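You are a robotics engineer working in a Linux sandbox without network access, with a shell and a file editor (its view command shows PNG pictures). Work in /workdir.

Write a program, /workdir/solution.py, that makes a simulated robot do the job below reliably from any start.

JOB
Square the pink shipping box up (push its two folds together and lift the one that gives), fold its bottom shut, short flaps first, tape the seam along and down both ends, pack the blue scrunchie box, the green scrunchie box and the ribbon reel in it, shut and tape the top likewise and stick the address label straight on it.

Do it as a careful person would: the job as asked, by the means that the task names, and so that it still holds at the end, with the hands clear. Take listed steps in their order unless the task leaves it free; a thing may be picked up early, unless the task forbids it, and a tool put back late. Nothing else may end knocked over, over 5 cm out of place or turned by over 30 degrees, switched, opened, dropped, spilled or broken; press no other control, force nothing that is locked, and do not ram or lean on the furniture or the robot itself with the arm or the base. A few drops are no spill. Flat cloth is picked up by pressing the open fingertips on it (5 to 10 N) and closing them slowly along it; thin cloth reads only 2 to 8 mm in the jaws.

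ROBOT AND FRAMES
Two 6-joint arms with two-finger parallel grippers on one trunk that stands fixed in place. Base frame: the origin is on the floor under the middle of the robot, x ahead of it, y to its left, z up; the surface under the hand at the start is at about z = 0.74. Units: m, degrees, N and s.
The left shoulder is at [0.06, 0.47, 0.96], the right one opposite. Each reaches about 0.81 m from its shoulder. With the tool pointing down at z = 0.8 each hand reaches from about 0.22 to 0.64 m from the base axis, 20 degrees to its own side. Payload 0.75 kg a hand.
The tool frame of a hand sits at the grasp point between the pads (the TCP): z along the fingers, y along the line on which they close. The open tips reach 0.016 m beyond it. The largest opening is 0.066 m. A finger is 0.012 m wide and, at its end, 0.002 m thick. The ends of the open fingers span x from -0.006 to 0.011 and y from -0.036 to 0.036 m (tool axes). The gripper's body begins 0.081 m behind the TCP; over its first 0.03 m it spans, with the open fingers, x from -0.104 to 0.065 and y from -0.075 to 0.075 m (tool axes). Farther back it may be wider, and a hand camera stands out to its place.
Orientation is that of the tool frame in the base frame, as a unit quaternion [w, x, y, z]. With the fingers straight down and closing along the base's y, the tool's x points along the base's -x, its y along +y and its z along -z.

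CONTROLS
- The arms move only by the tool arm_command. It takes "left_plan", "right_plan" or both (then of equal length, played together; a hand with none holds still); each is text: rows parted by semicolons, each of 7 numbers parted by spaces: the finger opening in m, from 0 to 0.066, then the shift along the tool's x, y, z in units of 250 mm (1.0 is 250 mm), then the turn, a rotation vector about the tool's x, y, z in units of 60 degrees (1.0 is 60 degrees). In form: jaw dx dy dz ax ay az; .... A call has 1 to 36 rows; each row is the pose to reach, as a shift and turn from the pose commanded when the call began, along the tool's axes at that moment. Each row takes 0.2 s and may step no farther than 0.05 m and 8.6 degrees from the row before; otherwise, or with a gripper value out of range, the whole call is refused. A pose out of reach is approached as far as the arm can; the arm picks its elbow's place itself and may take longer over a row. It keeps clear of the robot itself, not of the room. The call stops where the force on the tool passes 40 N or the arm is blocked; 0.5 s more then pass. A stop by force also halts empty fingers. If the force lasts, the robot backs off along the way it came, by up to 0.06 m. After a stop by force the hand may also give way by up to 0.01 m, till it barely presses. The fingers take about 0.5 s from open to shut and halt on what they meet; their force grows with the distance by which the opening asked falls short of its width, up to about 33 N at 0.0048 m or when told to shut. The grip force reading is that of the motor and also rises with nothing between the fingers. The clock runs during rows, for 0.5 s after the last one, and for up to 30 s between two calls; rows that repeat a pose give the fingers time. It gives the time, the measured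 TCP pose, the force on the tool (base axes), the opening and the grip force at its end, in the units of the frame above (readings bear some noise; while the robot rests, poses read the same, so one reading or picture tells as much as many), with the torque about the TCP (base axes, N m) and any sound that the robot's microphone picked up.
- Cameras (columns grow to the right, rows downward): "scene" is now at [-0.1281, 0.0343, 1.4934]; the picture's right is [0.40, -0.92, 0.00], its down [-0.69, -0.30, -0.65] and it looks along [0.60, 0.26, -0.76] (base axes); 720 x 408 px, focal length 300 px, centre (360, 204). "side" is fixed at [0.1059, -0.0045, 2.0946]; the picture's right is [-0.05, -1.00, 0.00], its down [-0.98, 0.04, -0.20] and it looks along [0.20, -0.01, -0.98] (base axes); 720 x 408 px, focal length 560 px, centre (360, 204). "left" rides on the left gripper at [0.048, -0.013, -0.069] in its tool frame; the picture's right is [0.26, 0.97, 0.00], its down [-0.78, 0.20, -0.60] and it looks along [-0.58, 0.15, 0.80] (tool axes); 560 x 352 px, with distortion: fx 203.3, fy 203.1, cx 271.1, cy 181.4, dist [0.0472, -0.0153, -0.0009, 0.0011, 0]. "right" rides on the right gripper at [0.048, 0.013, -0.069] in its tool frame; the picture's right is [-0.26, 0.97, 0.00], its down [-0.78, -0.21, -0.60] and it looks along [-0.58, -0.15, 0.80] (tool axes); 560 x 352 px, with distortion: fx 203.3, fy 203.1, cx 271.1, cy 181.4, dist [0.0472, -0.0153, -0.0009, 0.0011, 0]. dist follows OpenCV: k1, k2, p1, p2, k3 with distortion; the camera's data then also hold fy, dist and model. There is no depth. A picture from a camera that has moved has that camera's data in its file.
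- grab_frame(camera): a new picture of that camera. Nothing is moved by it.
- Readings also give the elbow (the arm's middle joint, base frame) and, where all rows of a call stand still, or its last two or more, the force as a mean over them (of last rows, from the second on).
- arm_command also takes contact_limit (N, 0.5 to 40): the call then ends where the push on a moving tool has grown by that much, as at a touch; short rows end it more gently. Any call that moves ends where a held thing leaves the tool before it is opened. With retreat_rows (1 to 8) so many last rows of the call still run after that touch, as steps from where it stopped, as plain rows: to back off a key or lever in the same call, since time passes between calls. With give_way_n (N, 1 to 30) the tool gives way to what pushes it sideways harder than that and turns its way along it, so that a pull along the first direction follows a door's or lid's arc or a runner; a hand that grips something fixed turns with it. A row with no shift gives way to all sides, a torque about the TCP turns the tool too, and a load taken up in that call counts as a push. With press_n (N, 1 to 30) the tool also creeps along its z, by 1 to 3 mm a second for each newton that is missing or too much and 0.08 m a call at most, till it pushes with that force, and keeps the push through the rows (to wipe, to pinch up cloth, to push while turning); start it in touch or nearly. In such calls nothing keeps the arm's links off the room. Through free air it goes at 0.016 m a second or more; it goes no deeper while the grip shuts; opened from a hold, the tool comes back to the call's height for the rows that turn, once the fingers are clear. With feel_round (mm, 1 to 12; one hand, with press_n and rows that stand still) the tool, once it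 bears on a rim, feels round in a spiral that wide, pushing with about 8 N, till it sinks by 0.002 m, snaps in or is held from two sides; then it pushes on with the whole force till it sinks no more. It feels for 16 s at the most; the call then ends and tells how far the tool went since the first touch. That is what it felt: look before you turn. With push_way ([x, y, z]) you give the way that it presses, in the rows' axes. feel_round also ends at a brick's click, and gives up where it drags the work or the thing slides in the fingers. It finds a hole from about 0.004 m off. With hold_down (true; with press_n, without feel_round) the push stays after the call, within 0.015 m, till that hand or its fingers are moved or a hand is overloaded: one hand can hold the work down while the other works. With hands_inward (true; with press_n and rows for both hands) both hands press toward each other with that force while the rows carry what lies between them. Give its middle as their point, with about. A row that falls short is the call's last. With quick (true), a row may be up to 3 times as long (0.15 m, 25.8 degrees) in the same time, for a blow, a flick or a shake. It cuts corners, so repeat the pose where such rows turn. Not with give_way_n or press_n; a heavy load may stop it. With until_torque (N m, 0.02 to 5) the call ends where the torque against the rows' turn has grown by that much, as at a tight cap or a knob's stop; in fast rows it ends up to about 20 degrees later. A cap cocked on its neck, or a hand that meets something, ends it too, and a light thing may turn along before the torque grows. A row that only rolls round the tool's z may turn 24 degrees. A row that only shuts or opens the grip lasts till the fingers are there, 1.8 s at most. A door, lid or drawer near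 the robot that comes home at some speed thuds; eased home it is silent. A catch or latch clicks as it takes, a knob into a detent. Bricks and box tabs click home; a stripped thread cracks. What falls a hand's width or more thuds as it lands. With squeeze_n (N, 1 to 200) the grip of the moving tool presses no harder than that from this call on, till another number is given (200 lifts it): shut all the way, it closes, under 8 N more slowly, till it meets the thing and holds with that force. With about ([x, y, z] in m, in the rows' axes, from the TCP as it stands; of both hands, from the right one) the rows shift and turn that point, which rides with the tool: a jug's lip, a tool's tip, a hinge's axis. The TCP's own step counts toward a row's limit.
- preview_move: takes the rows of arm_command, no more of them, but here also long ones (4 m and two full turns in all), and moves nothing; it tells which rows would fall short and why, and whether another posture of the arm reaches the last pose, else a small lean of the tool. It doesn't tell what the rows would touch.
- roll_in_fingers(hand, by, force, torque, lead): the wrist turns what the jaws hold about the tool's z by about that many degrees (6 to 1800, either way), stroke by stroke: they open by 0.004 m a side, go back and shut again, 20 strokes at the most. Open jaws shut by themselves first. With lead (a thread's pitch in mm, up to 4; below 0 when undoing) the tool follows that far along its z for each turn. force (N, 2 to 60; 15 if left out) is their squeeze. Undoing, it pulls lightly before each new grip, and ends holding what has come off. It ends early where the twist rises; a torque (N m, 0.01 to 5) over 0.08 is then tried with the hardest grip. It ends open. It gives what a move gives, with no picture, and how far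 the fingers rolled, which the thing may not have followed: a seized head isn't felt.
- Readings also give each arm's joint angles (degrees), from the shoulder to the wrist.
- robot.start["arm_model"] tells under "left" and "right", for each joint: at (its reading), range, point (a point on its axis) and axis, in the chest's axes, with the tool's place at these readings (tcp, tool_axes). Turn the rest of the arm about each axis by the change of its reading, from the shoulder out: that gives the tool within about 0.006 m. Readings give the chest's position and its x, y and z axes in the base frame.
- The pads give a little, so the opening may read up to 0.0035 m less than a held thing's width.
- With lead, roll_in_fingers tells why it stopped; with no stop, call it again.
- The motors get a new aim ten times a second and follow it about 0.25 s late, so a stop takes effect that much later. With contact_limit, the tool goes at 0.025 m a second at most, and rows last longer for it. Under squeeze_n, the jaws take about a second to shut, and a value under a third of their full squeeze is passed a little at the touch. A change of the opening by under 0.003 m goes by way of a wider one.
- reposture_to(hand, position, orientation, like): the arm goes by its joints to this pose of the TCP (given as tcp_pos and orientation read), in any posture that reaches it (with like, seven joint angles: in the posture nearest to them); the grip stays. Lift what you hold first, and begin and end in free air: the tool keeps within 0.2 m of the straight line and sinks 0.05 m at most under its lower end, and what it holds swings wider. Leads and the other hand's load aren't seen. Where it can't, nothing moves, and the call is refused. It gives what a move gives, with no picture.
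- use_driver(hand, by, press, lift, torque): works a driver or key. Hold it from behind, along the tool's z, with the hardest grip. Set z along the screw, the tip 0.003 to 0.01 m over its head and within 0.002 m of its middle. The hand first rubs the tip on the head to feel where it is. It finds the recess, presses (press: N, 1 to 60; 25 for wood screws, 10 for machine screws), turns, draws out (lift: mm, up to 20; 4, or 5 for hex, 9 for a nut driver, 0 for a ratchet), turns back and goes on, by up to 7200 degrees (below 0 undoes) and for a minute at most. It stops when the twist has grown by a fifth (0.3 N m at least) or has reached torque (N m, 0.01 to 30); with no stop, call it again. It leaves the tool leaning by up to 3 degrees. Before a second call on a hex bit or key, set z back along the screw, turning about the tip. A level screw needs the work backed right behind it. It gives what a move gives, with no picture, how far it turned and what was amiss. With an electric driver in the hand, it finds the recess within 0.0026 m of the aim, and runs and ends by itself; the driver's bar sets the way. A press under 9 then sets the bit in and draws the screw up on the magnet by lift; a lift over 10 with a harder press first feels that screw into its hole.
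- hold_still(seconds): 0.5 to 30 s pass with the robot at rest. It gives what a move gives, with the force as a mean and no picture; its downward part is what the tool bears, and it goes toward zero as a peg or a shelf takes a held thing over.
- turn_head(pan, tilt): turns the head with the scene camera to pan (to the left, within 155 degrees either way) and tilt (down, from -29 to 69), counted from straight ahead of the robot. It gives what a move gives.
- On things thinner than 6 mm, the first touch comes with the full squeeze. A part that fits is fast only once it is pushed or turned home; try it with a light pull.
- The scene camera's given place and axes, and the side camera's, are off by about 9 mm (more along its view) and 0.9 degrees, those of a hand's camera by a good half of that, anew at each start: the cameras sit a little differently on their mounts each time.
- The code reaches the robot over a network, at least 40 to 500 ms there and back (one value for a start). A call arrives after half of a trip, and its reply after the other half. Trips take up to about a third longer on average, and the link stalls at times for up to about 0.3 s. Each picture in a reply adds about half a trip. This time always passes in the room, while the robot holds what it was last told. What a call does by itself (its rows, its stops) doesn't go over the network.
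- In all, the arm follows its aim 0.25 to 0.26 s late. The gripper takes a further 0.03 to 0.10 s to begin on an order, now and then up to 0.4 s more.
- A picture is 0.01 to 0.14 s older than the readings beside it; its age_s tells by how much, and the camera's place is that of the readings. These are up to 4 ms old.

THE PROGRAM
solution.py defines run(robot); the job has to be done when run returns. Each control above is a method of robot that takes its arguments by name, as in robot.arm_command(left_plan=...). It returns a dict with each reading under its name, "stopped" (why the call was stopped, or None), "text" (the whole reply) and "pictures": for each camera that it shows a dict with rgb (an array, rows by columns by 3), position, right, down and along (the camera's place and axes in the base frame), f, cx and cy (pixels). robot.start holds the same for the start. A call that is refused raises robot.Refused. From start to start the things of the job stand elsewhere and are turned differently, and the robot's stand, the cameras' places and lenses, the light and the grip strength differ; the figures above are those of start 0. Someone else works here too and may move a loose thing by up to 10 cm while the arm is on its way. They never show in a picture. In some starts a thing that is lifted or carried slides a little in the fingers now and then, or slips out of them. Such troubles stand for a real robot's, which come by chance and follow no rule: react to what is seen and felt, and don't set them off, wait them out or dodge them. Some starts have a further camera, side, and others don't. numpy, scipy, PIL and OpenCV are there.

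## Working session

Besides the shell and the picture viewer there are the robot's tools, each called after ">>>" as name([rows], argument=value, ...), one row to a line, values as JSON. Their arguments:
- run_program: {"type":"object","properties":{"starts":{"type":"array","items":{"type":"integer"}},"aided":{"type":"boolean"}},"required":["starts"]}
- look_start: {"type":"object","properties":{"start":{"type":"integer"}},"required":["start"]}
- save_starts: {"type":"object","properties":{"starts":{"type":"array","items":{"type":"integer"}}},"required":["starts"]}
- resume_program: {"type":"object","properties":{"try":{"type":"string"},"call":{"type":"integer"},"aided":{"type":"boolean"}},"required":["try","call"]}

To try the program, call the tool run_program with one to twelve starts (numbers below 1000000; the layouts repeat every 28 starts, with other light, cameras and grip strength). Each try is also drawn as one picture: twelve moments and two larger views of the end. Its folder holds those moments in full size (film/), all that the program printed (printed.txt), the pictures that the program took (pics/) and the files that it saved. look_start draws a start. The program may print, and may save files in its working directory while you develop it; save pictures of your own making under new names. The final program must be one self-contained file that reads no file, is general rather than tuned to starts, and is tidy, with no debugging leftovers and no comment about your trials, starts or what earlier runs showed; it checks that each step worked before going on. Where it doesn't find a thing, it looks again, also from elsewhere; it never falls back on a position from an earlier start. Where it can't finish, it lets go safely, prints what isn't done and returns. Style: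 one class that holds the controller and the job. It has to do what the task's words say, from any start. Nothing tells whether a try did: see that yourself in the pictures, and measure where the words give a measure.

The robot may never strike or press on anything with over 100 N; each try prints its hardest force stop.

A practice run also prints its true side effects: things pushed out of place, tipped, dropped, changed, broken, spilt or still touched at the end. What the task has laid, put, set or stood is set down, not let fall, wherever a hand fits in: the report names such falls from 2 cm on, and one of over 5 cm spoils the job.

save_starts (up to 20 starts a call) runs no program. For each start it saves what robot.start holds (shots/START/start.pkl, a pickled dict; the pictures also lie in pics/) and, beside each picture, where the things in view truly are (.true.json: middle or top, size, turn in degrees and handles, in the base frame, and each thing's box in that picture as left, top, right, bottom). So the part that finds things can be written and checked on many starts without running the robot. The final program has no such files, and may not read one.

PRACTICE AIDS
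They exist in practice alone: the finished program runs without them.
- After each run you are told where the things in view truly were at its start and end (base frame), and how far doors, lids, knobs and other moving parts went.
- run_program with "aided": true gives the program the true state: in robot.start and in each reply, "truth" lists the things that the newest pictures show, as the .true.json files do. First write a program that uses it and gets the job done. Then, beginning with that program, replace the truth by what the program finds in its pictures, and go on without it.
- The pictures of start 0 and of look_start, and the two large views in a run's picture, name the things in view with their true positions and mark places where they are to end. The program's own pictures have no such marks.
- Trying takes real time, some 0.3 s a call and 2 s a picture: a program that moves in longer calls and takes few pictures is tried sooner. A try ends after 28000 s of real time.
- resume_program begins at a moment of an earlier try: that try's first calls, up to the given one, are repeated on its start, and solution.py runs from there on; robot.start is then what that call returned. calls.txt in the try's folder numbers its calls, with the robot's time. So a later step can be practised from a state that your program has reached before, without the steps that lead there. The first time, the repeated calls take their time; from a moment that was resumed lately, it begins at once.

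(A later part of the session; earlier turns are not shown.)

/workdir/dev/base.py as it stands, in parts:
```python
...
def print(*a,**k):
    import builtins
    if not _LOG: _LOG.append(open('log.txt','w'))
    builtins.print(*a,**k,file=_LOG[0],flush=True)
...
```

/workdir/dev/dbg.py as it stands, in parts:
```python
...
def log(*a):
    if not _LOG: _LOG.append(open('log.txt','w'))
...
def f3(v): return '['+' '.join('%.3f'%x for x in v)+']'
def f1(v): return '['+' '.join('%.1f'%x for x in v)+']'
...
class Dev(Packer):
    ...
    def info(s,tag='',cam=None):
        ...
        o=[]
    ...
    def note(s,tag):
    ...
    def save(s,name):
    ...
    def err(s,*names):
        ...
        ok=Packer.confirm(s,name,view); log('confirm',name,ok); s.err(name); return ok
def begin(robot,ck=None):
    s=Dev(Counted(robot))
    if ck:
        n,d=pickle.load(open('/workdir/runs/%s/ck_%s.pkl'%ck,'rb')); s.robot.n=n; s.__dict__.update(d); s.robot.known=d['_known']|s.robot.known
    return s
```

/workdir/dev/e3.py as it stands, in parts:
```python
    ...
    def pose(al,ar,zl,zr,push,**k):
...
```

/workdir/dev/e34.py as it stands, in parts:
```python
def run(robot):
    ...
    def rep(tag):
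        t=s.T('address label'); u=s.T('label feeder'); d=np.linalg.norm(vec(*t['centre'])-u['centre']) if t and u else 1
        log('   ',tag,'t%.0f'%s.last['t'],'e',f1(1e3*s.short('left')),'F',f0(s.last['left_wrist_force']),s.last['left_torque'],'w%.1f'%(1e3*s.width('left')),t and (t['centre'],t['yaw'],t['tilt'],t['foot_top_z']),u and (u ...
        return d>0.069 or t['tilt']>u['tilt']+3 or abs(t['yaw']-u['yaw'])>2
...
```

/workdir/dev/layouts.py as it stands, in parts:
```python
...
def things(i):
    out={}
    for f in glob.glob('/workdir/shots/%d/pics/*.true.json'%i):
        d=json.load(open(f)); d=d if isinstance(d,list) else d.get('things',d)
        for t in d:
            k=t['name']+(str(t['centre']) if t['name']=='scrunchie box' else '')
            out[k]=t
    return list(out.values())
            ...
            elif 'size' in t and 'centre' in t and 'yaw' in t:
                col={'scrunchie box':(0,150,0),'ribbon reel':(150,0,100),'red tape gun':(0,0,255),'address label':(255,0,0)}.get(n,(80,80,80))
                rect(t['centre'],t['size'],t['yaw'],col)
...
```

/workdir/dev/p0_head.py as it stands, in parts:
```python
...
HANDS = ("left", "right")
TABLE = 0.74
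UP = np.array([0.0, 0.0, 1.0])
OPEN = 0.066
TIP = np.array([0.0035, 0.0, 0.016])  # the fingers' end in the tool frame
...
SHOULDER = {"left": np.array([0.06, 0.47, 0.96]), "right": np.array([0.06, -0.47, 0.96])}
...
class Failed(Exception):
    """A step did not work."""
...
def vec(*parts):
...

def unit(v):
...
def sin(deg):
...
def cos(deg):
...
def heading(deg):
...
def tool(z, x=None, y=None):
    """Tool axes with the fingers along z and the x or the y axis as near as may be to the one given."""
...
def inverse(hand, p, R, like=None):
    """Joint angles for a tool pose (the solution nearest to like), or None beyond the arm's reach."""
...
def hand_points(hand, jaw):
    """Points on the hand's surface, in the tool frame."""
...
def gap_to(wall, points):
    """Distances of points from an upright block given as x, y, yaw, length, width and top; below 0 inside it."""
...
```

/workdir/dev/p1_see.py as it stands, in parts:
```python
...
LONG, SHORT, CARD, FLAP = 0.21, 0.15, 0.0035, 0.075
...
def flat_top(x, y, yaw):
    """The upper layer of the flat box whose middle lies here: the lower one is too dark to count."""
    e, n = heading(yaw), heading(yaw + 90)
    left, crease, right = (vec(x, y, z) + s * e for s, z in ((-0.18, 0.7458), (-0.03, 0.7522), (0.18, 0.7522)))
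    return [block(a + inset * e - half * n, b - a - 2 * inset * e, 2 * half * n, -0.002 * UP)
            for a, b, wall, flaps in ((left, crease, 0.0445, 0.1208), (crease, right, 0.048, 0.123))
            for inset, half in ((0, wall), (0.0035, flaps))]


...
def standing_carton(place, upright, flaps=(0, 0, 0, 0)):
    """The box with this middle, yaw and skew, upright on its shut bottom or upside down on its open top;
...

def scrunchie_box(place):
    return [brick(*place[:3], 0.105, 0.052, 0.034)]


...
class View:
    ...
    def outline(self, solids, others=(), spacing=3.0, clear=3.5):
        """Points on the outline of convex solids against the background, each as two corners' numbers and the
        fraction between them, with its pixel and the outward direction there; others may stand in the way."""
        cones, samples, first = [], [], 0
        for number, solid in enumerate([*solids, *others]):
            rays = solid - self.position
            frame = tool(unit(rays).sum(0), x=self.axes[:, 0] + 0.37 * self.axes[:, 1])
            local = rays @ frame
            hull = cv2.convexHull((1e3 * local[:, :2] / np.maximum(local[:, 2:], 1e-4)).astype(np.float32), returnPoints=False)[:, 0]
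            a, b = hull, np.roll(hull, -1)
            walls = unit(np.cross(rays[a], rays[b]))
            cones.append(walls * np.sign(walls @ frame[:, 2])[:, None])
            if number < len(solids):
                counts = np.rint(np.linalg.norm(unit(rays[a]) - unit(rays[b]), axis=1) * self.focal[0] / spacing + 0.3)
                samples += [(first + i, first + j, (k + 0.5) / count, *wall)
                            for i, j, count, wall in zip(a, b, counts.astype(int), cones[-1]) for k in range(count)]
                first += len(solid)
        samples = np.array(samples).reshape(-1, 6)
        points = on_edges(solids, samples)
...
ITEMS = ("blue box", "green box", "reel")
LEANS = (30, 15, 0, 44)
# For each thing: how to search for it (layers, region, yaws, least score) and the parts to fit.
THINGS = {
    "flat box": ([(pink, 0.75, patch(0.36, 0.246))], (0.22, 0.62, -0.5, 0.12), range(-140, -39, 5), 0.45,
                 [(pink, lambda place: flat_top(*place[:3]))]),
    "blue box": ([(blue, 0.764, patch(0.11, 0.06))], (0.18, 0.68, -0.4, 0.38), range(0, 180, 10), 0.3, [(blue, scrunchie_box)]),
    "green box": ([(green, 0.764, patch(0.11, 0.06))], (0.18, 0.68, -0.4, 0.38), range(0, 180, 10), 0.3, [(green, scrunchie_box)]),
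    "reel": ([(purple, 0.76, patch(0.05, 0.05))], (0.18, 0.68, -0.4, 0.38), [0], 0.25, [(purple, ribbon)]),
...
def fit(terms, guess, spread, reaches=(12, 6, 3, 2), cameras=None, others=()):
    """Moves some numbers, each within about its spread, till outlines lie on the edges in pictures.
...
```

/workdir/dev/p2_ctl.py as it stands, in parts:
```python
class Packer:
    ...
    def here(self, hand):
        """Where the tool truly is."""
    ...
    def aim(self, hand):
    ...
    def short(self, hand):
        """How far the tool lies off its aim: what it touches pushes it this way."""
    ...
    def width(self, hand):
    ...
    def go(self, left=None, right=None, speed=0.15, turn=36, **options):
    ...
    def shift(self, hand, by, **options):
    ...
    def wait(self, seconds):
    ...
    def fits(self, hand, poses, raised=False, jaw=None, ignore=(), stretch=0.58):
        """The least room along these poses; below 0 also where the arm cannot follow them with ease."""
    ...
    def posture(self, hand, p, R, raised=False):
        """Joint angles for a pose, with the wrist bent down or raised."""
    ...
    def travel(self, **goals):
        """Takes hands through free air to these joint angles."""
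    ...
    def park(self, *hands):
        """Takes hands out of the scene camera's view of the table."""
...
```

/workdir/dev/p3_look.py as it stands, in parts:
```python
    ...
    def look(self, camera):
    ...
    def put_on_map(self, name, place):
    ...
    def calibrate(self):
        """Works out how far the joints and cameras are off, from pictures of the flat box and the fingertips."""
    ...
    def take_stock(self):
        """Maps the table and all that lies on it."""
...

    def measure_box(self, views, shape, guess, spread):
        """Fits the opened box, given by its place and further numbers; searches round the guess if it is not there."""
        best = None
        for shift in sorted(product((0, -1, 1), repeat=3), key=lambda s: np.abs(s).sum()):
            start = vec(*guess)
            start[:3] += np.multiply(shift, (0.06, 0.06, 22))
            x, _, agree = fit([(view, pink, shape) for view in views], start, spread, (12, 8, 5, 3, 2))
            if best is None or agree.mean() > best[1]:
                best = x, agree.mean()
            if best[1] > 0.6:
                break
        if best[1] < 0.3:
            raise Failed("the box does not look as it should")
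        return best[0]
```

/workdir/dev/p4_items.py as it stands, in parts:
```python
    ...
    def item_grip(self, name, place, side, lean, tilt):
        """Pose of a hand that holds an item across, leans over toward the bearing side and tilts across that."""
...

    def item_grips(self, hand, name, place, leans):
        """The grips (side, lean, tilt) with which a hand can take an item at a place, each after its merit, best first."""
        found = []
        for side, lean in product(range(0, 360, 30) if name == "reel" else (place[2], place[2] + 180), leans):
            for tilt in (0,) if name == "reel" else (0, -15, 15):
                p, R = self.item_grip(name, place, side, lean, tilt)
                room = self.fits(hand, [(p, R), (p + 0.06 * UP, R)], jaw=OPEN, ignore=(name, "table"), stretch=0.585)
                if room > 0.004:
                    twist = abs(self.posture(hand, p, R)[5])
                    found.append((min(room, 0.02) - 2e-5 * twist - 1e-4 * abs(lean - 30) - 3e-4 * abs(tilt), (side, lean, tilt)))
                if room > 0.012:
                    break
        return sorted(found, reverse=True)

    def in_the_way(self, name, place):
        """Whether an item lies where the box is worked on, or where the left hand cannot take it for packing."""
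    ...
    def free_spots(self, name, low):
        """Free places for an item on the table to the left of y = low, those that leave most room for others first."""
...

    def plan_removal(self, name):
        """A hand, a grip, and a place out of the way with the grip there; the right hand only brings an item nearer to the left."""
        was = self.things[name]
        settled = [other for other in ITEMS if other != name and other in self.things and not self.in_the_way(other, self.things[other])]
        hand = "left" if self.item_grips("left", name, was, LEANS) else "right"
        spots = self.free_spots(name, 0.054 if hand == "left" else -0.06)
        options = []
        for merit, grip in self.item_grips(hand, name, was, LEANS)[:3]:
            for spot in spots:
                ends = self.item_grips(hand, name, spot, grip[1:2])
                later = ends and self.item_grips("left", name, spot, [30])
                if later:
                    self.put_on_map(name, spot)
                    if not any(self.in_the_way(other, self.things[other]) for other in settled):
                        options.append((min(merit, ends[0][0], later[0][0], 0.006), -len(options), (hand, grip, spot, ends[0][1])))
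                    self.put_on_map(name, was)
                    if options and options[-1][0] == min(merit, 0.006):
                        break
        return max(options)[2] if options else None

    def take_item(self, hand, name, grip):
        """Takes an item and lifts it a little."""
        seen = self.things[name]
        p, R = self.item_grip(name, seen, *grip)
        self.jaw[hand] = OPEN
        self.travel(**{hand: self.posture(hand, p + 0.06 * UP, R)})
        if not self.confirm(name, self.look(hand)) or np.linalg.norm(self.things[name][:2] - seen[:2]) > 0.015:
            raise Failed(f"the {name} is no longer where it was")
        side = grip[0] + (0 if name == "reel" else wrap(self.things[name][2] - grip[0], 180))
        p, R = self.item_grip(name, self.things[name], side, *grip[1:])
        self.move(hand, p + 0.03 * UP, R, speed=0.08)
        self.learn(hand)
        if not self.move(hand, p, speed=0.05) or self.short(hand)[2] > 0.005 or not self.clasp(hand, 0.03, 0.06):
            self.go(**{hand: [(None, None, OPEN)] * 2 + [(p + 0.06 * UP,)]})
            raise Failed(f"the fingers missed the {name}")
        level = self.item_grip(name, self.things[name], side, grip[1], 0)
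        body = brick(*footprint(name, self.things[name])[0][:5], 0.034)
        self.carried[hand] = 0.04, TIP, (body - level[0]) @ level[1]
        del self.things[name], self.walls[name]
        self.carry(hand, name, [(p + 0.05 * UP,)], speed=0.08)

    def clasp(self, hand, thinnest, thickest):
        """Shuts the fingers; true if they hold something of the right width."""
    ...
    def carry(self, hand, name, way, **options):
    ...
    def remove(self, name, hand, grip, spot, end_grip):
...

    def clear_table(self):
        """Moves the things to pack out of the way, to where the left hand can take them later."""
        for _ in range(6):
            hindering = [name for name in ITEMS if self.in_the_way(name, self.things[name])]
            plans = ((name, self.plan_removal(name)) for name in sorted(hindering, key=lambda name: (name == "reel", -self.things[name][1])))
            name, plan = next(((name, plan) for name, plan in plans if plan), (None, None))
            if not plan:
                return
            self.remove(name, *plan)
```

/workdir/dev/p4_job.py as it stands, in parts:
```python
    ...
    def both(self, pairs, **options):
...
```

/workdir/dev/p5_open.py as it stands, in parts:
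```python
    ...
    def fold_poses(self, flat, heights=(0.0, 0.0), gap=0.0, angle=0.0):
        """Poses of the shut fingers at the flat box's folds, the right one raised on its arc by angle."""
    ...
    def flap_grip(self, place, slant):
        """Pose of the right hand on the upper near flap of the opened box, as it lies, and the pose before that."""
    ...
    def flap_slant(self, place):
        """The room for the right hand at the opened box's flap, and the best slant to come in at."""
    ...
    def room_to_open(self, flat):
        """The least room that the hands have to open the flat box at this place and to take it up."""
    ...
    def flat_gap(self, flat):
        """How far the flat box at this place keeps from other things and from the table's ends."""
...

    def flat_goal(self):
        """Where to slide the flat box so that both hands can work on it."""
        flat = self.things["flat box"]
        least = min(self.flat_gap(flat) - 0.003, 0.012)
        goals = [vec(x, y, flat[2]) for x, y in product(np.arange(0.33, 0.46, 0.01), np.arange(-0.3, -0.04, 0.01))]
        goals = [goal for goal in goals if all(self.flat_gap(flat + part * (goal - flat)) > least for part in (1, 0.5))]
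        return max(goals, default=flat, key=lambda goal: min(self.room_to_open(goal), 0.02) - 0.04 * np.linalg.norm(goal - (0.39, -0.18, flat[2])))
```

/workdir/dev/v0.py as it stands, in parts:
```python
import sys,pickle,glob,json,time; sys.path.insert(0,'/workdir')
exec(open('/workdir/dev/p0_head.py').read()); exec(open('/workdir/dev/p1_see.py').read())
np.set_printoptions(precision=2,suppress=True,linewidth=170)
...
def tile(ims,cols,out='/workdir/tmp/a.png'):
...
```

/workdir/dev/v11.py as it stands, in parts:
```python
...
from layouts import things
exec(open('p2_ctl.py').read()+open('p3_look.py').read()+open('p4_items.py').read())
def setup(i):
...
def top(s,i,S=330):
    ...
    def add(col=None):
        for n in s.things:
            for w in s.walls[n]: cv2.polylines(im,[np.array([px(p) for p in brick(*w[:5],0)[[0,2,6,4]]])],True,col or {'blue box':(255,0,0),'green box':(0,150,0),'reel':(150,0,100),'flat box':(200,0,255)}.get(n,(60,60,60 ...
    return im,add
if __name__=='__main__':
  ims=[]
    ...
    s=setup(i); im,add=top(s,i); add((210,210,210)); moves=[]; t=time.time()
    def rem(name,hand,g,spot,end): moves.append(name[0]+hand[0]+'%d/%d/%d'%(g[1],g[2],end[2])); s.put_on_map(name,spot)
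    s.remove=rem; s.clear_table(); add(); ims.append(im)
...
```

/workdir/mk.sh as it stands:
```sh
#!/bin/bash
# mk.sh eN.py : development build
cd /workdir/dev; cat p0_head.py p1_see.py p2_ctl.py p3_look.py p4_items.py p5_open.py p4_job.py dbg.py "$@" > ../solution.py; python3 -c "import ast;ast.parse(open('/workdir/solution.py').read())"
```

```bash
cd /workdir/dev; python3 - <<'EOF'
s=open('p4_items.py').read()
s=s.replace('''                        options.append((min(merit, ends[0][0], later[0][0], 0.006), -len(options), (hand, grip, spot, ends[0][1])))
''','''                        worth = min(merit, ends[0][0], later[0][0], 0.006) - 1e-4 * abs(later[0][1][2])
                        options.append((worth, -len(options), (hand, grip, spot, ends[0][1])))
''')
open('p4_items.py','w').write(s)
EOF
cat > v14.py <<'EOF'
from v0 import *
exec(open('p2_ctl.py').read()+open('p3_look.py').read()+open('p4_items.py').read()+open('p5_open.py').read())
exec(open('v11.py').read().split('\n',3)[3].split("if __name__")[0])
from layouts import things
s=setup(20); n='blue box'; pl=s.things[n]; print([(t['name'],t['centre'],t['size'],t['yaw']) for t in things(20) if t['name'] in('label feeder','scrunchie box','address label')])
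for side in(pl[2]+180,):
  for lean in(15,30):
    for tilt in(-15,15):
        p,R=s.item_grip(n,pl,side,lean,tilt); pts=p+hand_points('left',OPEN)@R.T
        g={k:min(gap_to(w,pts).min() for w in ws) for k,ws in s.walls.items() if k not in(n,'table')}; k=min(g,key=g.get)
        q=inverse('left',p,R); print('     ',round(side),lean,tilt,k,round(g[k],3),'far %.3f'%np.linalg.norm(p-.2*R[:,2]-SHOULDER['left']),None if q is None else q.round())
s=setup(18); s.remove=lambda n,h,g,sp,e:(print(n,sp),s.put_on_map(n,sp)); s.clear_table(); n='reel'
print(s.item_grips('left',n,s.things[n],LEANS)[:2],s.free_spots(n,.054),s.free_spots(n,.03))
EOF
python3 v14.py; cd ..; python3 -c "
from lib_view import *
import cv2
a=cv2.imread('shots/20/pics/000_scene.png');b=cv2.imread('shots/18/pics/000_scene.png')
cv2.imwrite('tmp/a.png',np.hstack([a,b]))"
```

```text
[('scrunchie box', [0.513, 0.283, 0.757], [0.105, 0.052, 0.034], 178.0), ('scrunchie box', [0.328, 0.097, 0.757], [0.105, 0.052, 0.034], 159.0), ('address label', [0.489, 0.17, 0.816], [0.076, 0.06, 0.0], -93.0), ('label feeder', [0.542, 0.167, 0.777], [0.12, 0.118, 0.075], -93.0)]
      179 15 -15 label -0.009 far 0.481 [ 32.  42.  86. -27.  50.  46.]
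      179 15 15 dresser -0.012 far 0.436 [20. 35. 99. 20. 27.  4.]
      179 30 -15 label -0.008 far 0.444 [ 34.  39.  97. -52.  36.  70.]
      179 30 15 dresser -0.014 far 0.400 [ 22.  34. 109.  21.   5.   5.]
blue box [ 0.25  0.12 90.  ]
[(np.float64(0.01918294903396214), (150, 30, 0)), (np.float64(0.018837398523642534), (90, 30, 0))] [] [array([0.32, 0.06, 0.  ]), array([0.34, 0.06, 0.  ]), array([0.35, 0.06, 0.  ]), array([0.36, 0.06, 0.  ]), array([0.37, 0.06, 0.  ]), array([0.38, 0.06, 0.  ])]
```

View /workdir/tmp/a.png

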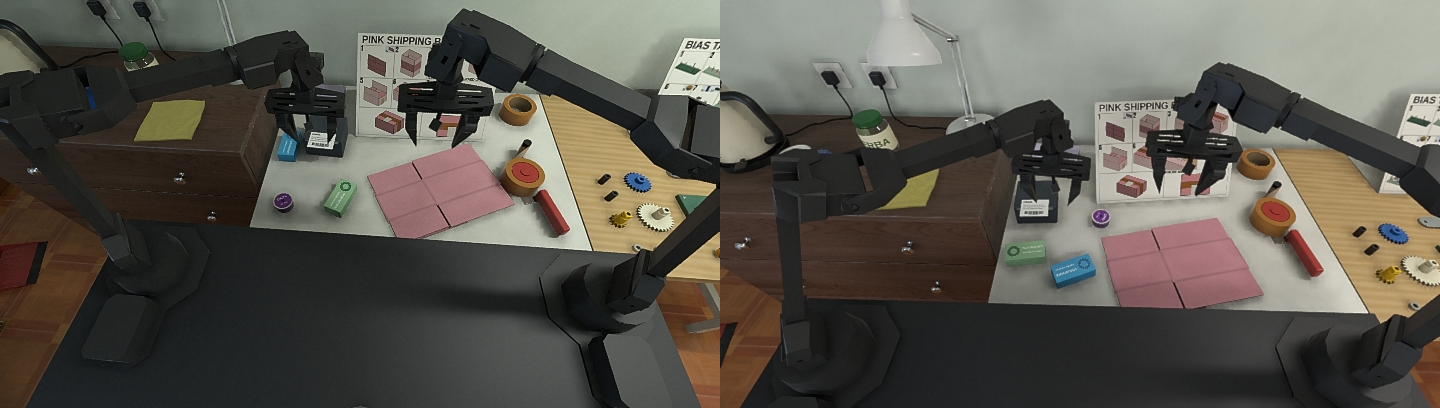

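```bash
cd /workdir/dev; python3 - <<'EOF'
s=open('p4_items.py').read()
s=s.replace("(0, -15, 15):","(0, -7, 7, -15, 15):")
s=s.replace("""                if room > 0.004:
                    twist = abs(self.posture(hand, p, R)[5])
                    found.append((min(room, 0.02) - 2e-5 * twist - 1e-4 * abs(lean - 30) - 3e-4 * abs(tilt), (side, lean, tilt)))
                if room > 0.012:
                    break""","""                if room > least:
                    twist = abs(self.posture(hand, p, R)[5])
                    found.append((min(room, 0.02) - 2e-5 * twist - 1e-4 * abs(lean - 30) - 3e-4 * abs(tilt), (side, lean, tilt)))
                if room > 0.012:
                    break""").replace("def item_grips(self, hand, name, place, leans):","def item_grips(self, hand, name, place, leans, least=0.004):")
a=s.index('    def plan_removal(');b=s.index('    def take_item')
s=s[:a]+'''    def plan_removal(self, name, low):
        """A hand, a grip, and a place left of y = low with the grip there; the right hand only brings an item nearer to the left."""
        was = self.things[name]
        settled = [other for other in ITEMS if other != name and other in self.things and not self.in_the_way(other, self.things[other])]
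        hand = "left" if self.item_grips("left", name, was, LEANS, -0.005) else "right"
        spots = self.free_spots(name, low if hand == "left" else -0.06)
        options = []
        for merit, grip in self.item_grips(hand, name, was, LEANS, -0.005)[:3]:
            for spot in spots:
                ends = self.item_grips(hand, name, spot, grip[1:2])
                later = ends and self.item_grips("left", name, spot, [30])
                if later:
                    self.put_on_map(name, spot)
                    if not any(self.in_the_way(other, self.things[other]) for other in settled):
                        worth = min(merit, 0.006) + min(ends[0][0], later[0][0], 0.006) - 1e-4 * abs(later[0][1][2])
                        options.append((worth, -len(options), (hand, grip, spot, ends[0][1])))
                    self.put_on_map(name, was)
                    if options and options[-1][0] == min(merit, 0.006) + 0.006:
                        break
        return max(options)[2] if options else None

'''+s[b:]
a=s.index('    def clear_table(')
s=s[:a]+'''    def clear_table(self):
        """Moves the things to pack out of the way, to where the left hand can take them later."""
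        moved = set()
        for _ in range(6):
            names = [name for name in ITEMS if name not in moved and self.in_the_way(name, self.things[name])]
            names.sort(key=lambda name: (name == "reel", -self.things[name][1]))
            plans = ((name, self.plan_removal(name, low)) for low in (0.054, 0.03) for name in names)
            name, plan = next(((name, plan) for name, plan in plans if plan), (None, None))
            if not plan:
                return
            self.remove(name, *plan)
            if plan[0] == "left":
                moved.add(name)
'''
open('p4_items.py','w').write(s)

s=open('p5_open.py').read()
a=s.index('    def flat_goal(')
s=s[:a]+'''    def pressing(self, hand, flat, height):
        """Pose of shut fingers over that hand's end of the flat box."""
        along, top, lean = {"left": (-0.15, 0.7505, 38), "right": (0.06, 0.7535, 0)}[hand]
        spot = vec(*flat[:2], top + height) + along * heading(flat[2])
        home = unit((SHOULDER[hand] - spot) * (1, 1, 0))
        R = tool(-cos(lean) * UP - sin(lean) * home, x=home)
        return spot - R @ TIP, R, 0.0

    def flat_goal(self, yaws):
        """Where to slide the flat box so that both hands can work on it."""
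        flat = self.things["flat box"]
        least = min(self.flat_gap(flat), 0.008)

        def merit(goal):
            gaps = [self.flat_gap(flat + part * (goal - flat)) - least for part in (0.3, 0.6)]
            crowding = min(self.flat_gap(goal) - 0.012, 0) + 0.5 * min(*gaps, 0)
            room = np.clip(self.room_to_open(goal), -0.05, 0.02) if crowding > -0.02 else -0.05
            return room + crowding - np.linalg.norm((goal - FLAT_PLACE) * (0.05, 0.05, 0.0004))

        return max((vec(*goal) for goal in product(np.arange(0.35, 0.45, 0.015), np.arange(-0.26, -0.05, 0.015), yaws)), key=merit)

    def slide_flat(self, hands, goal):
        flat = self.things["flat box"]
        self.jaw.update(dict.fromkeys(hands, 0.0))
        self.travel(**{h: self.posture(h, *self.pressing(h, flat, 0.05)[:2]) for h in hands})
        self.look_at_flat(hands)
        flat = self.things["flat box"]
        self.go(**{h: [self.pressing(h, flat, 0.012), self.pressing(h, flat, -0.004)] for h in hands}, speed=0.05)
        self.go(**{h: [self.pressing(h, flat + part * (goal - flat), -0.004) for part in (0.33, 0.67, 1)] for h in hands}, speed=0.06)
        self.go(**{h: self.pressing(h, goal, 0.05) for h in hands}, speed=0.08)
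        self.put_on_map("flat box", goal)
        self.look_at_flat(hands)

    def look_at_flat(self, hands):
        """Measures the flat box with these hands' cameras; it has to be about where it is thought to be."""
        was = self.things["flat box"]
        views = [self.look(hand) for hand in hands]
        hidden = [solid for hand in hands for solid in hand_solids(*self.here(hand), self.jaw[hand])]
        place, _, agree = fit([(view, *THINGS["flat box"][4][0]) for view in views], was, (0.01, 0.01, 3), (24, 12, 6, 3, 2), others=hidden)
        if agree.mean() < 0.3 or np.linalg.norm(place[:2] - was[:2]) > 0.03:
            raise Failed("the flat box is no longer where it was")
        self.put_on_map("flat box", place)

    def place_flat(self):
        """Slides the flat box to where it is opened."""
        for _ in range(4):
            flat = self.things["flat box"]
            goal = self.flat_goal(FLAT_PLACE[2] + vec(0, -8, 8))
            if abs(flat[2] - goal[2]) < 6 and self.room_to_open(flat) > min(0.012, self.room_to_open(goal) - 0.004):
                return
            if self.fits("left", [self.pressing("left", place, 0) for place in (flat, goal)], jaw=0, ignore=("flat box", "table")) > 0.004:
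                self.slide_flat(HANDS, goal)
            else:
                self.slide_flat(["right"], self.flat_goal([flat[2]]))

    def tip(self, hand):
        p, R = self.here(hand)
        return p + R @ TIP

    def open_flat(self, push, sink):
        """Pushes the flat box's folds together and lifts the one that gives. True if it gave."""
        flat = self.things["flat box"]
        self.jaw.update(left=0.0, right=0.0)
        self.travel(**{h: self.posture(h, *pose) for h, pose in zip(HANDS, self.fold_poses(flat, (0.05, 0.05), 0.01))})
        self.look_at_flat(HANDS)
        flat = self.things["flat box"]
        e, n = heading(flat[2]), heading(flat[2] + 90)
        self.both([self.fold_poses(flat, (height, height), 0.009) for height in (0.015, -0.004)], speed=0.04)
        level = vec(*(self.short(hand)[2] - 0.004 for hand in HANDS))

        def poses(push, heights, angle=0.0):
            return [(p - 0.3 * max(push, 0) * n, R) for p, R in self.fold_poses(flat, level + heights, -push, angle)]

        self.both([poses(-0.007, (0.002, 0.004)), poses(-0.004, (-0.001 - sink, 0.004)), poses(0.003, (-0.001 - sink, 0.004)),
                   poses(push, (0.0038 - sink, 0.009))], speed=0.04)
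        self.note("pushed %s" % f1(1e3 * level))
        span = np.linalg.norm(self.tip("left") - self.tip("right"))
        lifting = [poses(push, (0.0038 - sink, 0.009)) for _ in range(6)]
        lifting = [(left, (p + lift * UP - lift**2 / 0.72 * e, R)) for (left, (p, R)), lift in zip(lifting, np.arange(0.01, 0.065, 0.01))]
        gave = self.both(lifting[:3], speed=0.02)
        self.note("half %.1f" % (1e3 * (span - np.linalg.norm(self.tip("left") - self.tip("right")))))
        gave = self.both(lifting[3:], speed=0.02)
        self.note("lifted %.1f" % (1e3 * (span - np.linalg.norm(self.tip("left") - self.tip("right")))))
        gave = gave and np.linalg.norm(self.tip("left") - self.tip("right")) < span - 0.005
        if gave:
            self.both([poses(0.005, (0.002, 0.004), angle) for angle in (33, 48, 63, 68)], speed=0.1)
            self.wait(4)
            self.note("raised")
            self.go(right=[(self.aim("right")[0] + 0.022 * e + 0.006 * UP,), (self.aim("right")[0] + 0.06 * e + 0.06 * UP,)], speed=0.05)
            self.shift("left", 0.1 * UP - 0.015 * e)
        else:
            self.both([poses(0.005, (0.002, 0.004)), poses(-0.009, (0.004, 0.006)), poses(-0.009, (0.06, 0.06))], speed=0.06)
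        return gave
'''
open('p5_open.py','w').write(s)
s=open('p1_see.py').read()
s=s.replace('LEANS = (30, 15, 0, 44)\n','LEANS = (30, 15, 0, 44)\nFLAT_PLACE = np.array([0.39, -0.18, -85.0])  # the best place to open the box\n')
s=s.replace('''def scrunchie_box(place):''','''def hand_solids(p, R, jaw):
    """The fingers and the rail of a hand in this pose."""
    points = p + hand_points("left", jaw) @ R.T
    return [points[:20], points[20:40], points[40:68]]


def scrunchie_box(place):''')
open('p1_see.py','w').write(s)
EOF
cat > v12.py <<'EOF'
from v0 import *
from layouts import things
exec(open('p2_ctl.py').read()+open('p3_look.py').read()+open('p4_items.py').read()+open('p5_open.py').read())
exec(open('v11.py').read().split('\n',3)[3].split("if __name__")[0])
ims=[]
for i in range(28):
    s=setup(i); im,add=top(s,i); add((210,210,210)); moves=[]; t=time.time()
    def rem(name,hand,g,spot,end): moves.append(name[0]+hand[0]+'%d/%d/%d'%(g[1],g[2],end[2])); s.put_on_map(name,spot)
    def sl(h,g): moves.append('S%d'%len(h)); s.put_on_map('flat box',g)
    s.remove=rem; s.slide_flat=sl; s.clear_table(); s.place_flat(); g=s.things['flat box']
    print(i,' '.join(moves),[n[0] for n in ITEMS if s.in_the_way(n,s.things[n])],'%.0f'%(max(-99,1e3*s.room_to_open(g))),'%.0f'%g[2],'%.0fs'%(time.time()-t),end=' | ')
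    add(); ims.append(im)
tile(ims,5)
EOF
time python3 v12.py
```

```text
0 S1 S1 S1 S1 [] 14 -89 7s | 1 bl15/0/0 gl30/0/7 S2 [] 17 -85 4s | 2 bl30/0/0 gr30/0/0 gl15/0/7 S1 S2 [] 20 -85 9s | 3 S1 S1 S1 S1 [] 10 -84 7s | 4 bl0/0/0 S2 [] 19 -85 7s | 5 gl30/0/0 S2 [] 20 -85 6s | 6 gl30/0/0 rl30/0/0 S1 S2 [] 17 -85 6s | 7 bl30/0/0 rl44/0/0 S1 S1 S1 S1 [] 5 -58 12s | 8 bl30/0/0 rl30/0/0 S1 [] 19 -89 8s | 9 rl30/0/0 S1 [] 12 -82 4s | 10 bl15/0/0 [] 19 -89 3s | 11 bl30/0/0 rl15/0/0 S2 [] 15 -77 4s | 12 bl0/15/7 rr30/0/0 rl30/0/0 S2 [] 19 -85 5s | 13 gl30/7/0 S1 S1 S1 S1 [] 19 -89 8s | 14 bl15/0/0 gl30/0/0 S1 S1 S1 S2 [] 20 -85 15s | 15 bl30/7/0 rr44/0/0 rl30/0/0 S1 [] 20 -89 5s | 16 gl30/-15/0 rl30/0/0 S1 [] 20 -81 5s | 17 bl30/0/0 rl30/0/0 S2 [] 20 -85 5s | 18 bl0/0/7 rl30/0/0 S1 S2 ['r'] 17 -85 7s | 19 gl44/7/0 bl30/0/0 rl30/0/0 S2 [] 13 -77 5s | 20 bl0/7/0 gl0/-7/0 S1 S1 S1 S1 [] 10 -64 9s | 21 gl30/0/0 rl30/0/0 S1 S1 S1 S1 [] 8 -95 7s | 22 S1 [] 15 -72 3s | 23 gl30/0/0 S2 [] 20 -85 5s | 24 bl30/0/0 rl30/0/0 S1 [] 16 -85 5s | 25 gl30/0/0 rl30/0/0 S2 [] 20 -85 5s | 26 gr30/7/0 gl0/0/0 S2 [] 18 -85 6s | 27 gl30/0/-15 S1 S2 [] 20 -85 6s | 
real	3m32.109s
user	3m28.850s
sys	0m0.356s
```

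View /workdir/tmp/a.png

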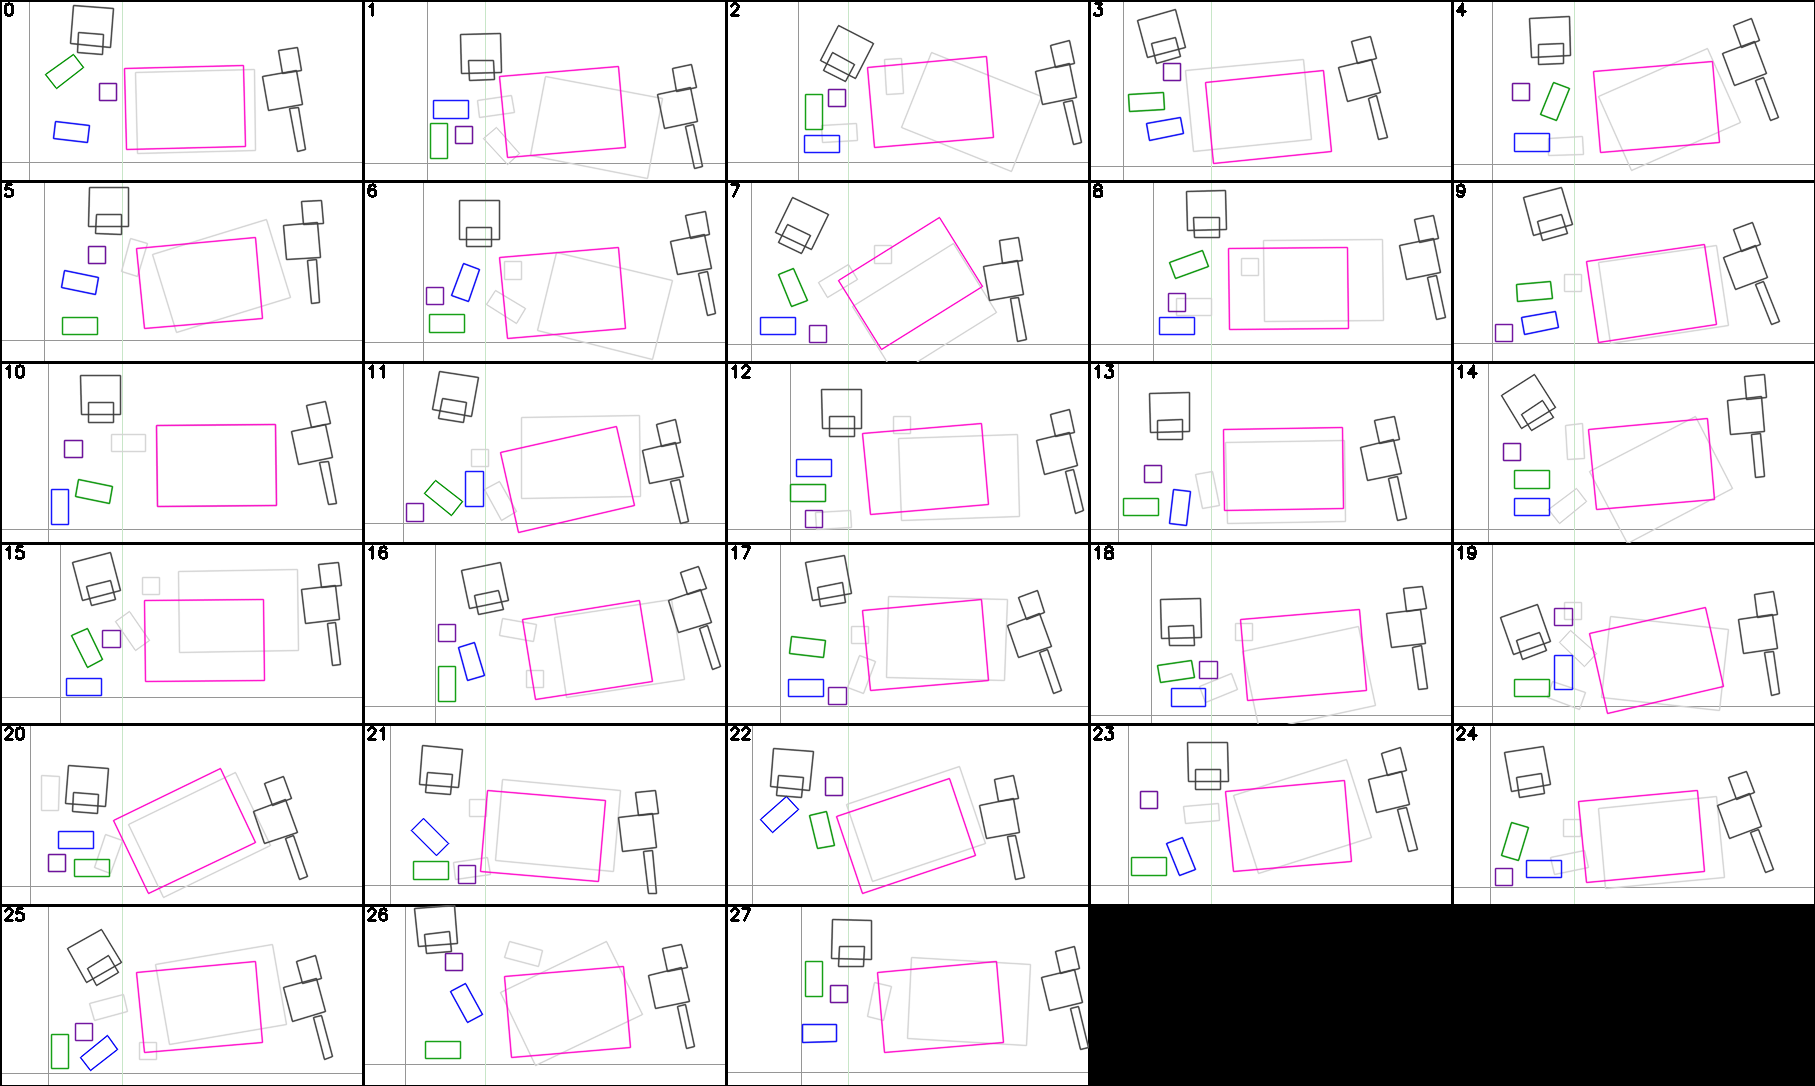

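```bash
cd /workdir/dev; python3 - <<'EOF'
s=open('p5_open.py').read()
s=s.replace('''    def pressing(self, hand, flat, height):
        """Pose of shut fingers over that hand's end of the flat box."""
        along, top, lean = {"left": (-0.15, 0.7505, 38), "right": (0.06, 0.7535, 0)}[hand]
        spot = vec(*flat[:2], top + height) + along * heading(flat[2])
''','''    def pressing(self, hand, lean, flat, height):
        """Pose of shut fingers over that hand's end of the flat box."""
        along, top = (-0.15, 0.7473) if hand == "left" else (0.06, 0.7535)
        spot = vec(*flat[:2], top + height + 0.0055 * sin(lean)) + along * heading(flat[2])
''')
a=s.index('    def slide_flat(');b=s.index('    def look_at_flat')
s=s[:a]+'''    def slide_flat(self, leans, goal):
        """Slides the flat box under the fingertips of the hands whose leans are given."""
        def poses(*steps):
            flat = self.things["flat box"]
            return {h: [self.pressing(h, lean, flat + part * (goal - flat), height) for part, height in steps] for h, lean in leans.items()}

        self.jaw.update(dict.fromkeys(leans, 0.0))
        self.travel(**{h: self.posture(h, *way[0][:2]) for h, way in poses((0, 0.05)).items()})
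        self.look_at_flat(leans)
        self.go(**poses((0, 0.012), (0, -0.004), (0.33, -0.004), (0.67, -0.004), (1, -0.004), (1, 0.05)), speed=0.055)
        self.put_on_map("flat box", goal)
        self.look_at_flat(leans)

'''+s[b:]
s=s.replace('''            if self.fits("left", [self.pressing("left", place, 0) for place in (flat, goal)], jaw=0, ignore=("flat box", "table")) > 0.004:
                self.slide_flat(HANDS, goal)
            else:
                self.slide_flat(["right"], self.flat_goal([flat[2]]))
''','''            leans = [lean for lean in (10, 20, 30, 40) if self.fits(
                "left", [self.pressing("left", lean, place, 0) for place in (flat, goal)], jaw=0, ignore=("flat box", "table")) > 0.004]
            if leans:
                self.slide_flat({"left": leans[0], "right": 0}, goal)
            else:
                self.slide_flat({"right": 0}, self.flat_goal([flat[2]]))
''')
s+='''
    def see_box(self, shape, guess, spread, cameras=("scene",)):
        """Measures the opened box; the hands may hide parts of it."""
        views = [self.look(camera) for camera in cameras]
        hidden = [solid for hand in HANDS for solid in hand_solids(*self.here(hand), self.jaw[hand])]
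        return self.measure_box(views, shape, guess, spread, hidden)

    def stand_up(self, lying):
        """Takes the opened box by a bottom flap and stands it on its top flaps. Gives its place and skew."""
        slant = self.flap_slant(lying)[1]
        before, _ = self.flap_grip(lying, slant)
        self.jaw["right"] = 0.055
        self.travel(right=self.posture("right", before[0] + 0.03 * UP, before[1]))
        lying = self.see_box(lying_carton, lying, (0.01, 0.01, 3, 3), ("scene", "right"))
        before, (p, R) = self.flap_grip(lying, slant)
        self.go(right=[before, (p, R)], speed=0.06)
        if not self.clasp("right", 0.0003, 0.007):
            self.go(right=[(None, None, 0.055)] * 2 + [before], speed=0.06)
            raise Failed("the fingers missed the bottom flap")
        self.note("flap w%.1f" % (1e3 * self.width("right")))
        place = vec(*STANDING_PLACE, lying[3])
        e, n = heading(place[2]), heading(place[2] + 90)
        down = vec(*place[:2], TABLE + 0.226) + SHORT / 2 * heading(place[2] + place[3])
        hanging = tool(-cos(slant) * UP - sin(slant) * e, y=n)
        self.carry("right", "box", [(p + 0.1 * UP,), (p + 0.16 * UP,), (down + 0.035 * UP, hanging)], speed=0.1, turn=25)
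        self.note("hanging")
        self.carry("right", "box", [(down - 0.002 * UP,)], speed=0.04)
        self.note("down")
        self.go(right=[(None, None, 0.03)] * 2 + [(down - 0.06 * hanging[:, 2],), (down - 0.06 * hanging[:, 2] + 0.05 * UP,)], speed=0.08)
        return place
'''
open('p5_open.py','w').write(s)
s=open('p1_see.py').read()
s=s.replace('  # the best place to open the box\n','  # the best place to open the box\nSTANDING_PLACE = np.array([0.38, -0.13, -75.0])\n')
s=s.replace('''    """The fingers and the rail of a hand in this pose."""
    points = p + hand_points("left", jaw) @ R.T
    return [points[:20], points[20:40], points[40:68]]''','''    """The fingers, the rail, the body and the mount of a hand in this pose."""
    return np.split(p + hand_points("left", jaw)[:100] @ R.T, (20, 40, 68, 88))''')
s=s.replace('''            local = rays @ frame
''','''            local = rays @ frame
            if number >= len(solids) and (rays @ self.axes[:, 2]).min() < 0.01:
                continue
''')
open('p1_see.py','w').write(s)
s=open('p3_look.py').read()
s=s.replace("def measure_box(self, views, shape, guess, spread):","def measure_box(self, views, shape, guess, spread, hidden):").replace("start, spread, (12, 8, 5, 3, 2))","start, spread, (12, 8, 5, 3, 2), others=hidden)")
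open('p3_look.py','w').write(s)
s=open('dbg.py').read()
s=s.replace("def begin(robot","""    def measure_box(s,views,shape,guess,spread,hidden):
        x=Packer.measure_box(s,views,shape,guess,spread,hidden); _,sd,ag=fit([(v,pink,shape) for v in views],x,spread,(2,),others=hidden)
        log('   box',f3(x[:2]),f1(x[2:]),'sd',f1(1e3*sd[:2]),f1(sd[2:]),'agree',f1(ag*10)); s.info('    true'); return x
    def look_at_flat(s,hands):
        Packer.look_at_flat(s,hands); log('   flat',f3(s.things['flat box'])); s.err('flat box')
def begin(robot""")
open('dbg.py','w').write(s)
EOF
cat > e42.py <<'EOF'
def run(robot):
    s=begin(robot)
    s.last=s.robot.turn_head(pan=-5,tilt=52)
    s.park(*HANDS); s.take_stock(); s.calibrate(); s.take_stock(); s.err(); s.save('a')
    s.clear_table(); s.save('b')
    s.place_flat(); s.save('c')
    for push,sink in((0.019,0),(0.022,0.002)):
        if s.open_flat(push,sink) or os.environ.get('DRY'): break
    else: return
    s.save('d'); flat=s.things.pop('flat box'); s.walls['flat box']=[(*flat,0.36,0.246,0.82)]
    s.park(*HANDS)
    lying=vec(*(flat[:2]-0.075*heading(flat[2])[:2]),flat[2],27)
    if os.environ.get('DRY'): s.see_box=lambda sh,g,*a:g
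    lying=s.see_box(lying_carton,lying,(0.015,0.015,4,8)); s.save('e')
    place=s.stand_up(lying); s.walls['flat box']=[(*place[:3],0.35,0.1,0.99)]; s.save('f')
    s.park('right')
    place=s.see_box(lambda x:standing_carton(x,False),place,(0.015,0.015,5,5)); s.save('g')
EOF
../mk.sh e42.py; W=0.002 python3 dry.py 0 2>&1 | tail -5; cat ../tmp/dry/log.txt | cut -c1-150 | tail -22
```

```text
    Packer.look_at_flat(s,hands); log('   flat',f3(s.things['flat box'])); s.err('flat box')
    ~~~~~~~~~~~~~~~~~~~^^^^^^^^^
  File "/workdir/solution.py", line 1124, in look_at_flat
    raise Failed("the flat box is no longer where it was")
<run_path>.Failed: the flat box is no longer where it was
   ERR flat box [3 -14] 0.0 | blue box [9 -14] 0.7 | green box [8 -18] -0.5 | reel [5 -16] 0.0 | label [3 -30] -88.4
== checkpoint a call 40
== checkpoint b call 40
   flat [0.394 -0.175 -88.736]
   ERR flat box [5 -11] -0.7
   flat [0.393 -0.176 -88.765]
   ERR flat box [4 -11] -0.8
   flat [0.394 -0.175 -88.741]
   ERR flat box [5 -10] -0.7
   flat [0.393 -0.176 -88.766]
   ERR flat box [4 -11] -0.8
   flat [0.394 -0.175 -88.742]
   ERR flat box [5 -10] -0.7
   flat [0.393 -0.176 -88.766]
   ERR flat box [4 -11] -0.8
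   flat [0.394 -0.175 -88.743]
   ERR flat box [5 -10] -0.7
   flat [0.393 -0.176 -88.766]
   ERR flat box [4 -11] -0.8
== checkpoint c call 64
```

```bash
cd /workdir/dev; cat >> dbg.py <<'EOF'

DRY=bool(os.environ.get('DRY'))
if DRY:
    Dev.look_at_flat=lambda s,h:None; Dev.see_box=lambda s,sh,g,*a:vec(*g); Dev.calibrate=lambda s:None; Dev.confirm=lambda s,n,v:True
    Dev.clasp=lambda s,h,a,b:s.grip(h,0) or True
    _of=Packer.open_flat
    def _dry_open(s,*a):
        k=[0]; t=s.tip
        def tip(h): k[0]+=1; return t(h)*(1-0.02*k[0])
        s.tip=tip; _of(s,*a); del s.tip; return True
    Dev.open_flat=_dry_open
EOF
sed -i "/s.see_box=lambda/d; s/ or os.environ.get('DRY')//" e42.py; ../mk.sh e42.py; for i in 0 7 14; do W=0.002 python3 dry.py $i 2>&1 | tail -5; done; cat ../tmp/dry/log.txt | cut -c1-150 | tail -22
```

```text
dry ok, t 60
dry ok, t 105
dry ok, t 89
   ERR flat box [-10 12] -0.7 | blue box [-8 15] 0.0 | green box [-7 14] -0.6 | reel [-8 17] 0.0 | label [-7 18] -86.2
== checkpoint a call 6
remove blue box [0.285 0.070 128.001] ('left', (np.float64(128.00082331450054), 15, 0), array([ 0.28 ,  0.178, 90.   ]), (np.float64(90.0), 15, 0)) t7
remove green box [0.478 0.047 4.377] ('left', (np.float64(184.37676107651305), 30, 0), array([ 0.364,  0.178, 90.   ]), (np.float64(90.0), 30, 0)) t21
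== checkpoint b call 26
== checkpoint c call 28
   #31 pushed [-3.8 -9.2] t54 short [0 -0 -0] [0 1 2] BOX [0.337 -0.160 0.742] yaw -62.0 tilt 0 Lw=2
   #32 half 15.0 t56 short [0 -0 -0] [2 1 3] BOX [0.337 -0.160 0.742] yaw -62.0 tilt 0 Lw=2
   #33 lifted 29.2 t59 short [0 -0 -0] [2 1 3] BOX [0.337 -0.160 0.742] yaw -62.0 tilt 0 Lw=2
   #35 raised t60 short [1 -1 2] [-0 0 -4] BOX [0.337 -0.160 0.742] yaw -62.0 tilt 0 Lw=2
== checkpoint d call 37
== checkpoint e call 38
   #41 flap w2.0 t75 short [0 -0 -1] [0 1 -1] BOX [0.337 -0.160 0.742] yaw -62.0 tilt 0 Lw=2
   #42 hanging t80 short [0 -0 -1] [1 0 -2] BOX [0.337 -0.160 0.742] yaw -62.0 tilt 0 Lw=2
   #43 down t82 short [0 -0 -1] [0 -0 -4] BOX [0.337 -0.160 0.742] yaw -62.0 tilt 0 Lw=2
== checkpoint f call 44
== checkpoint g call 45
```

```bash
cd /workdir/dev; sed -i 's/for height in (0.015, -0.004)\], speed=0.04)/for height in (0.015, -0.005)], speed=0.04)/; s/self.short(hand)\[2\] - 0.004 for hand/self.short(hand)[2] - 0.005 for hand/' p5_open.py; ../mk.sh e42.py
```

```text
(no output)
```

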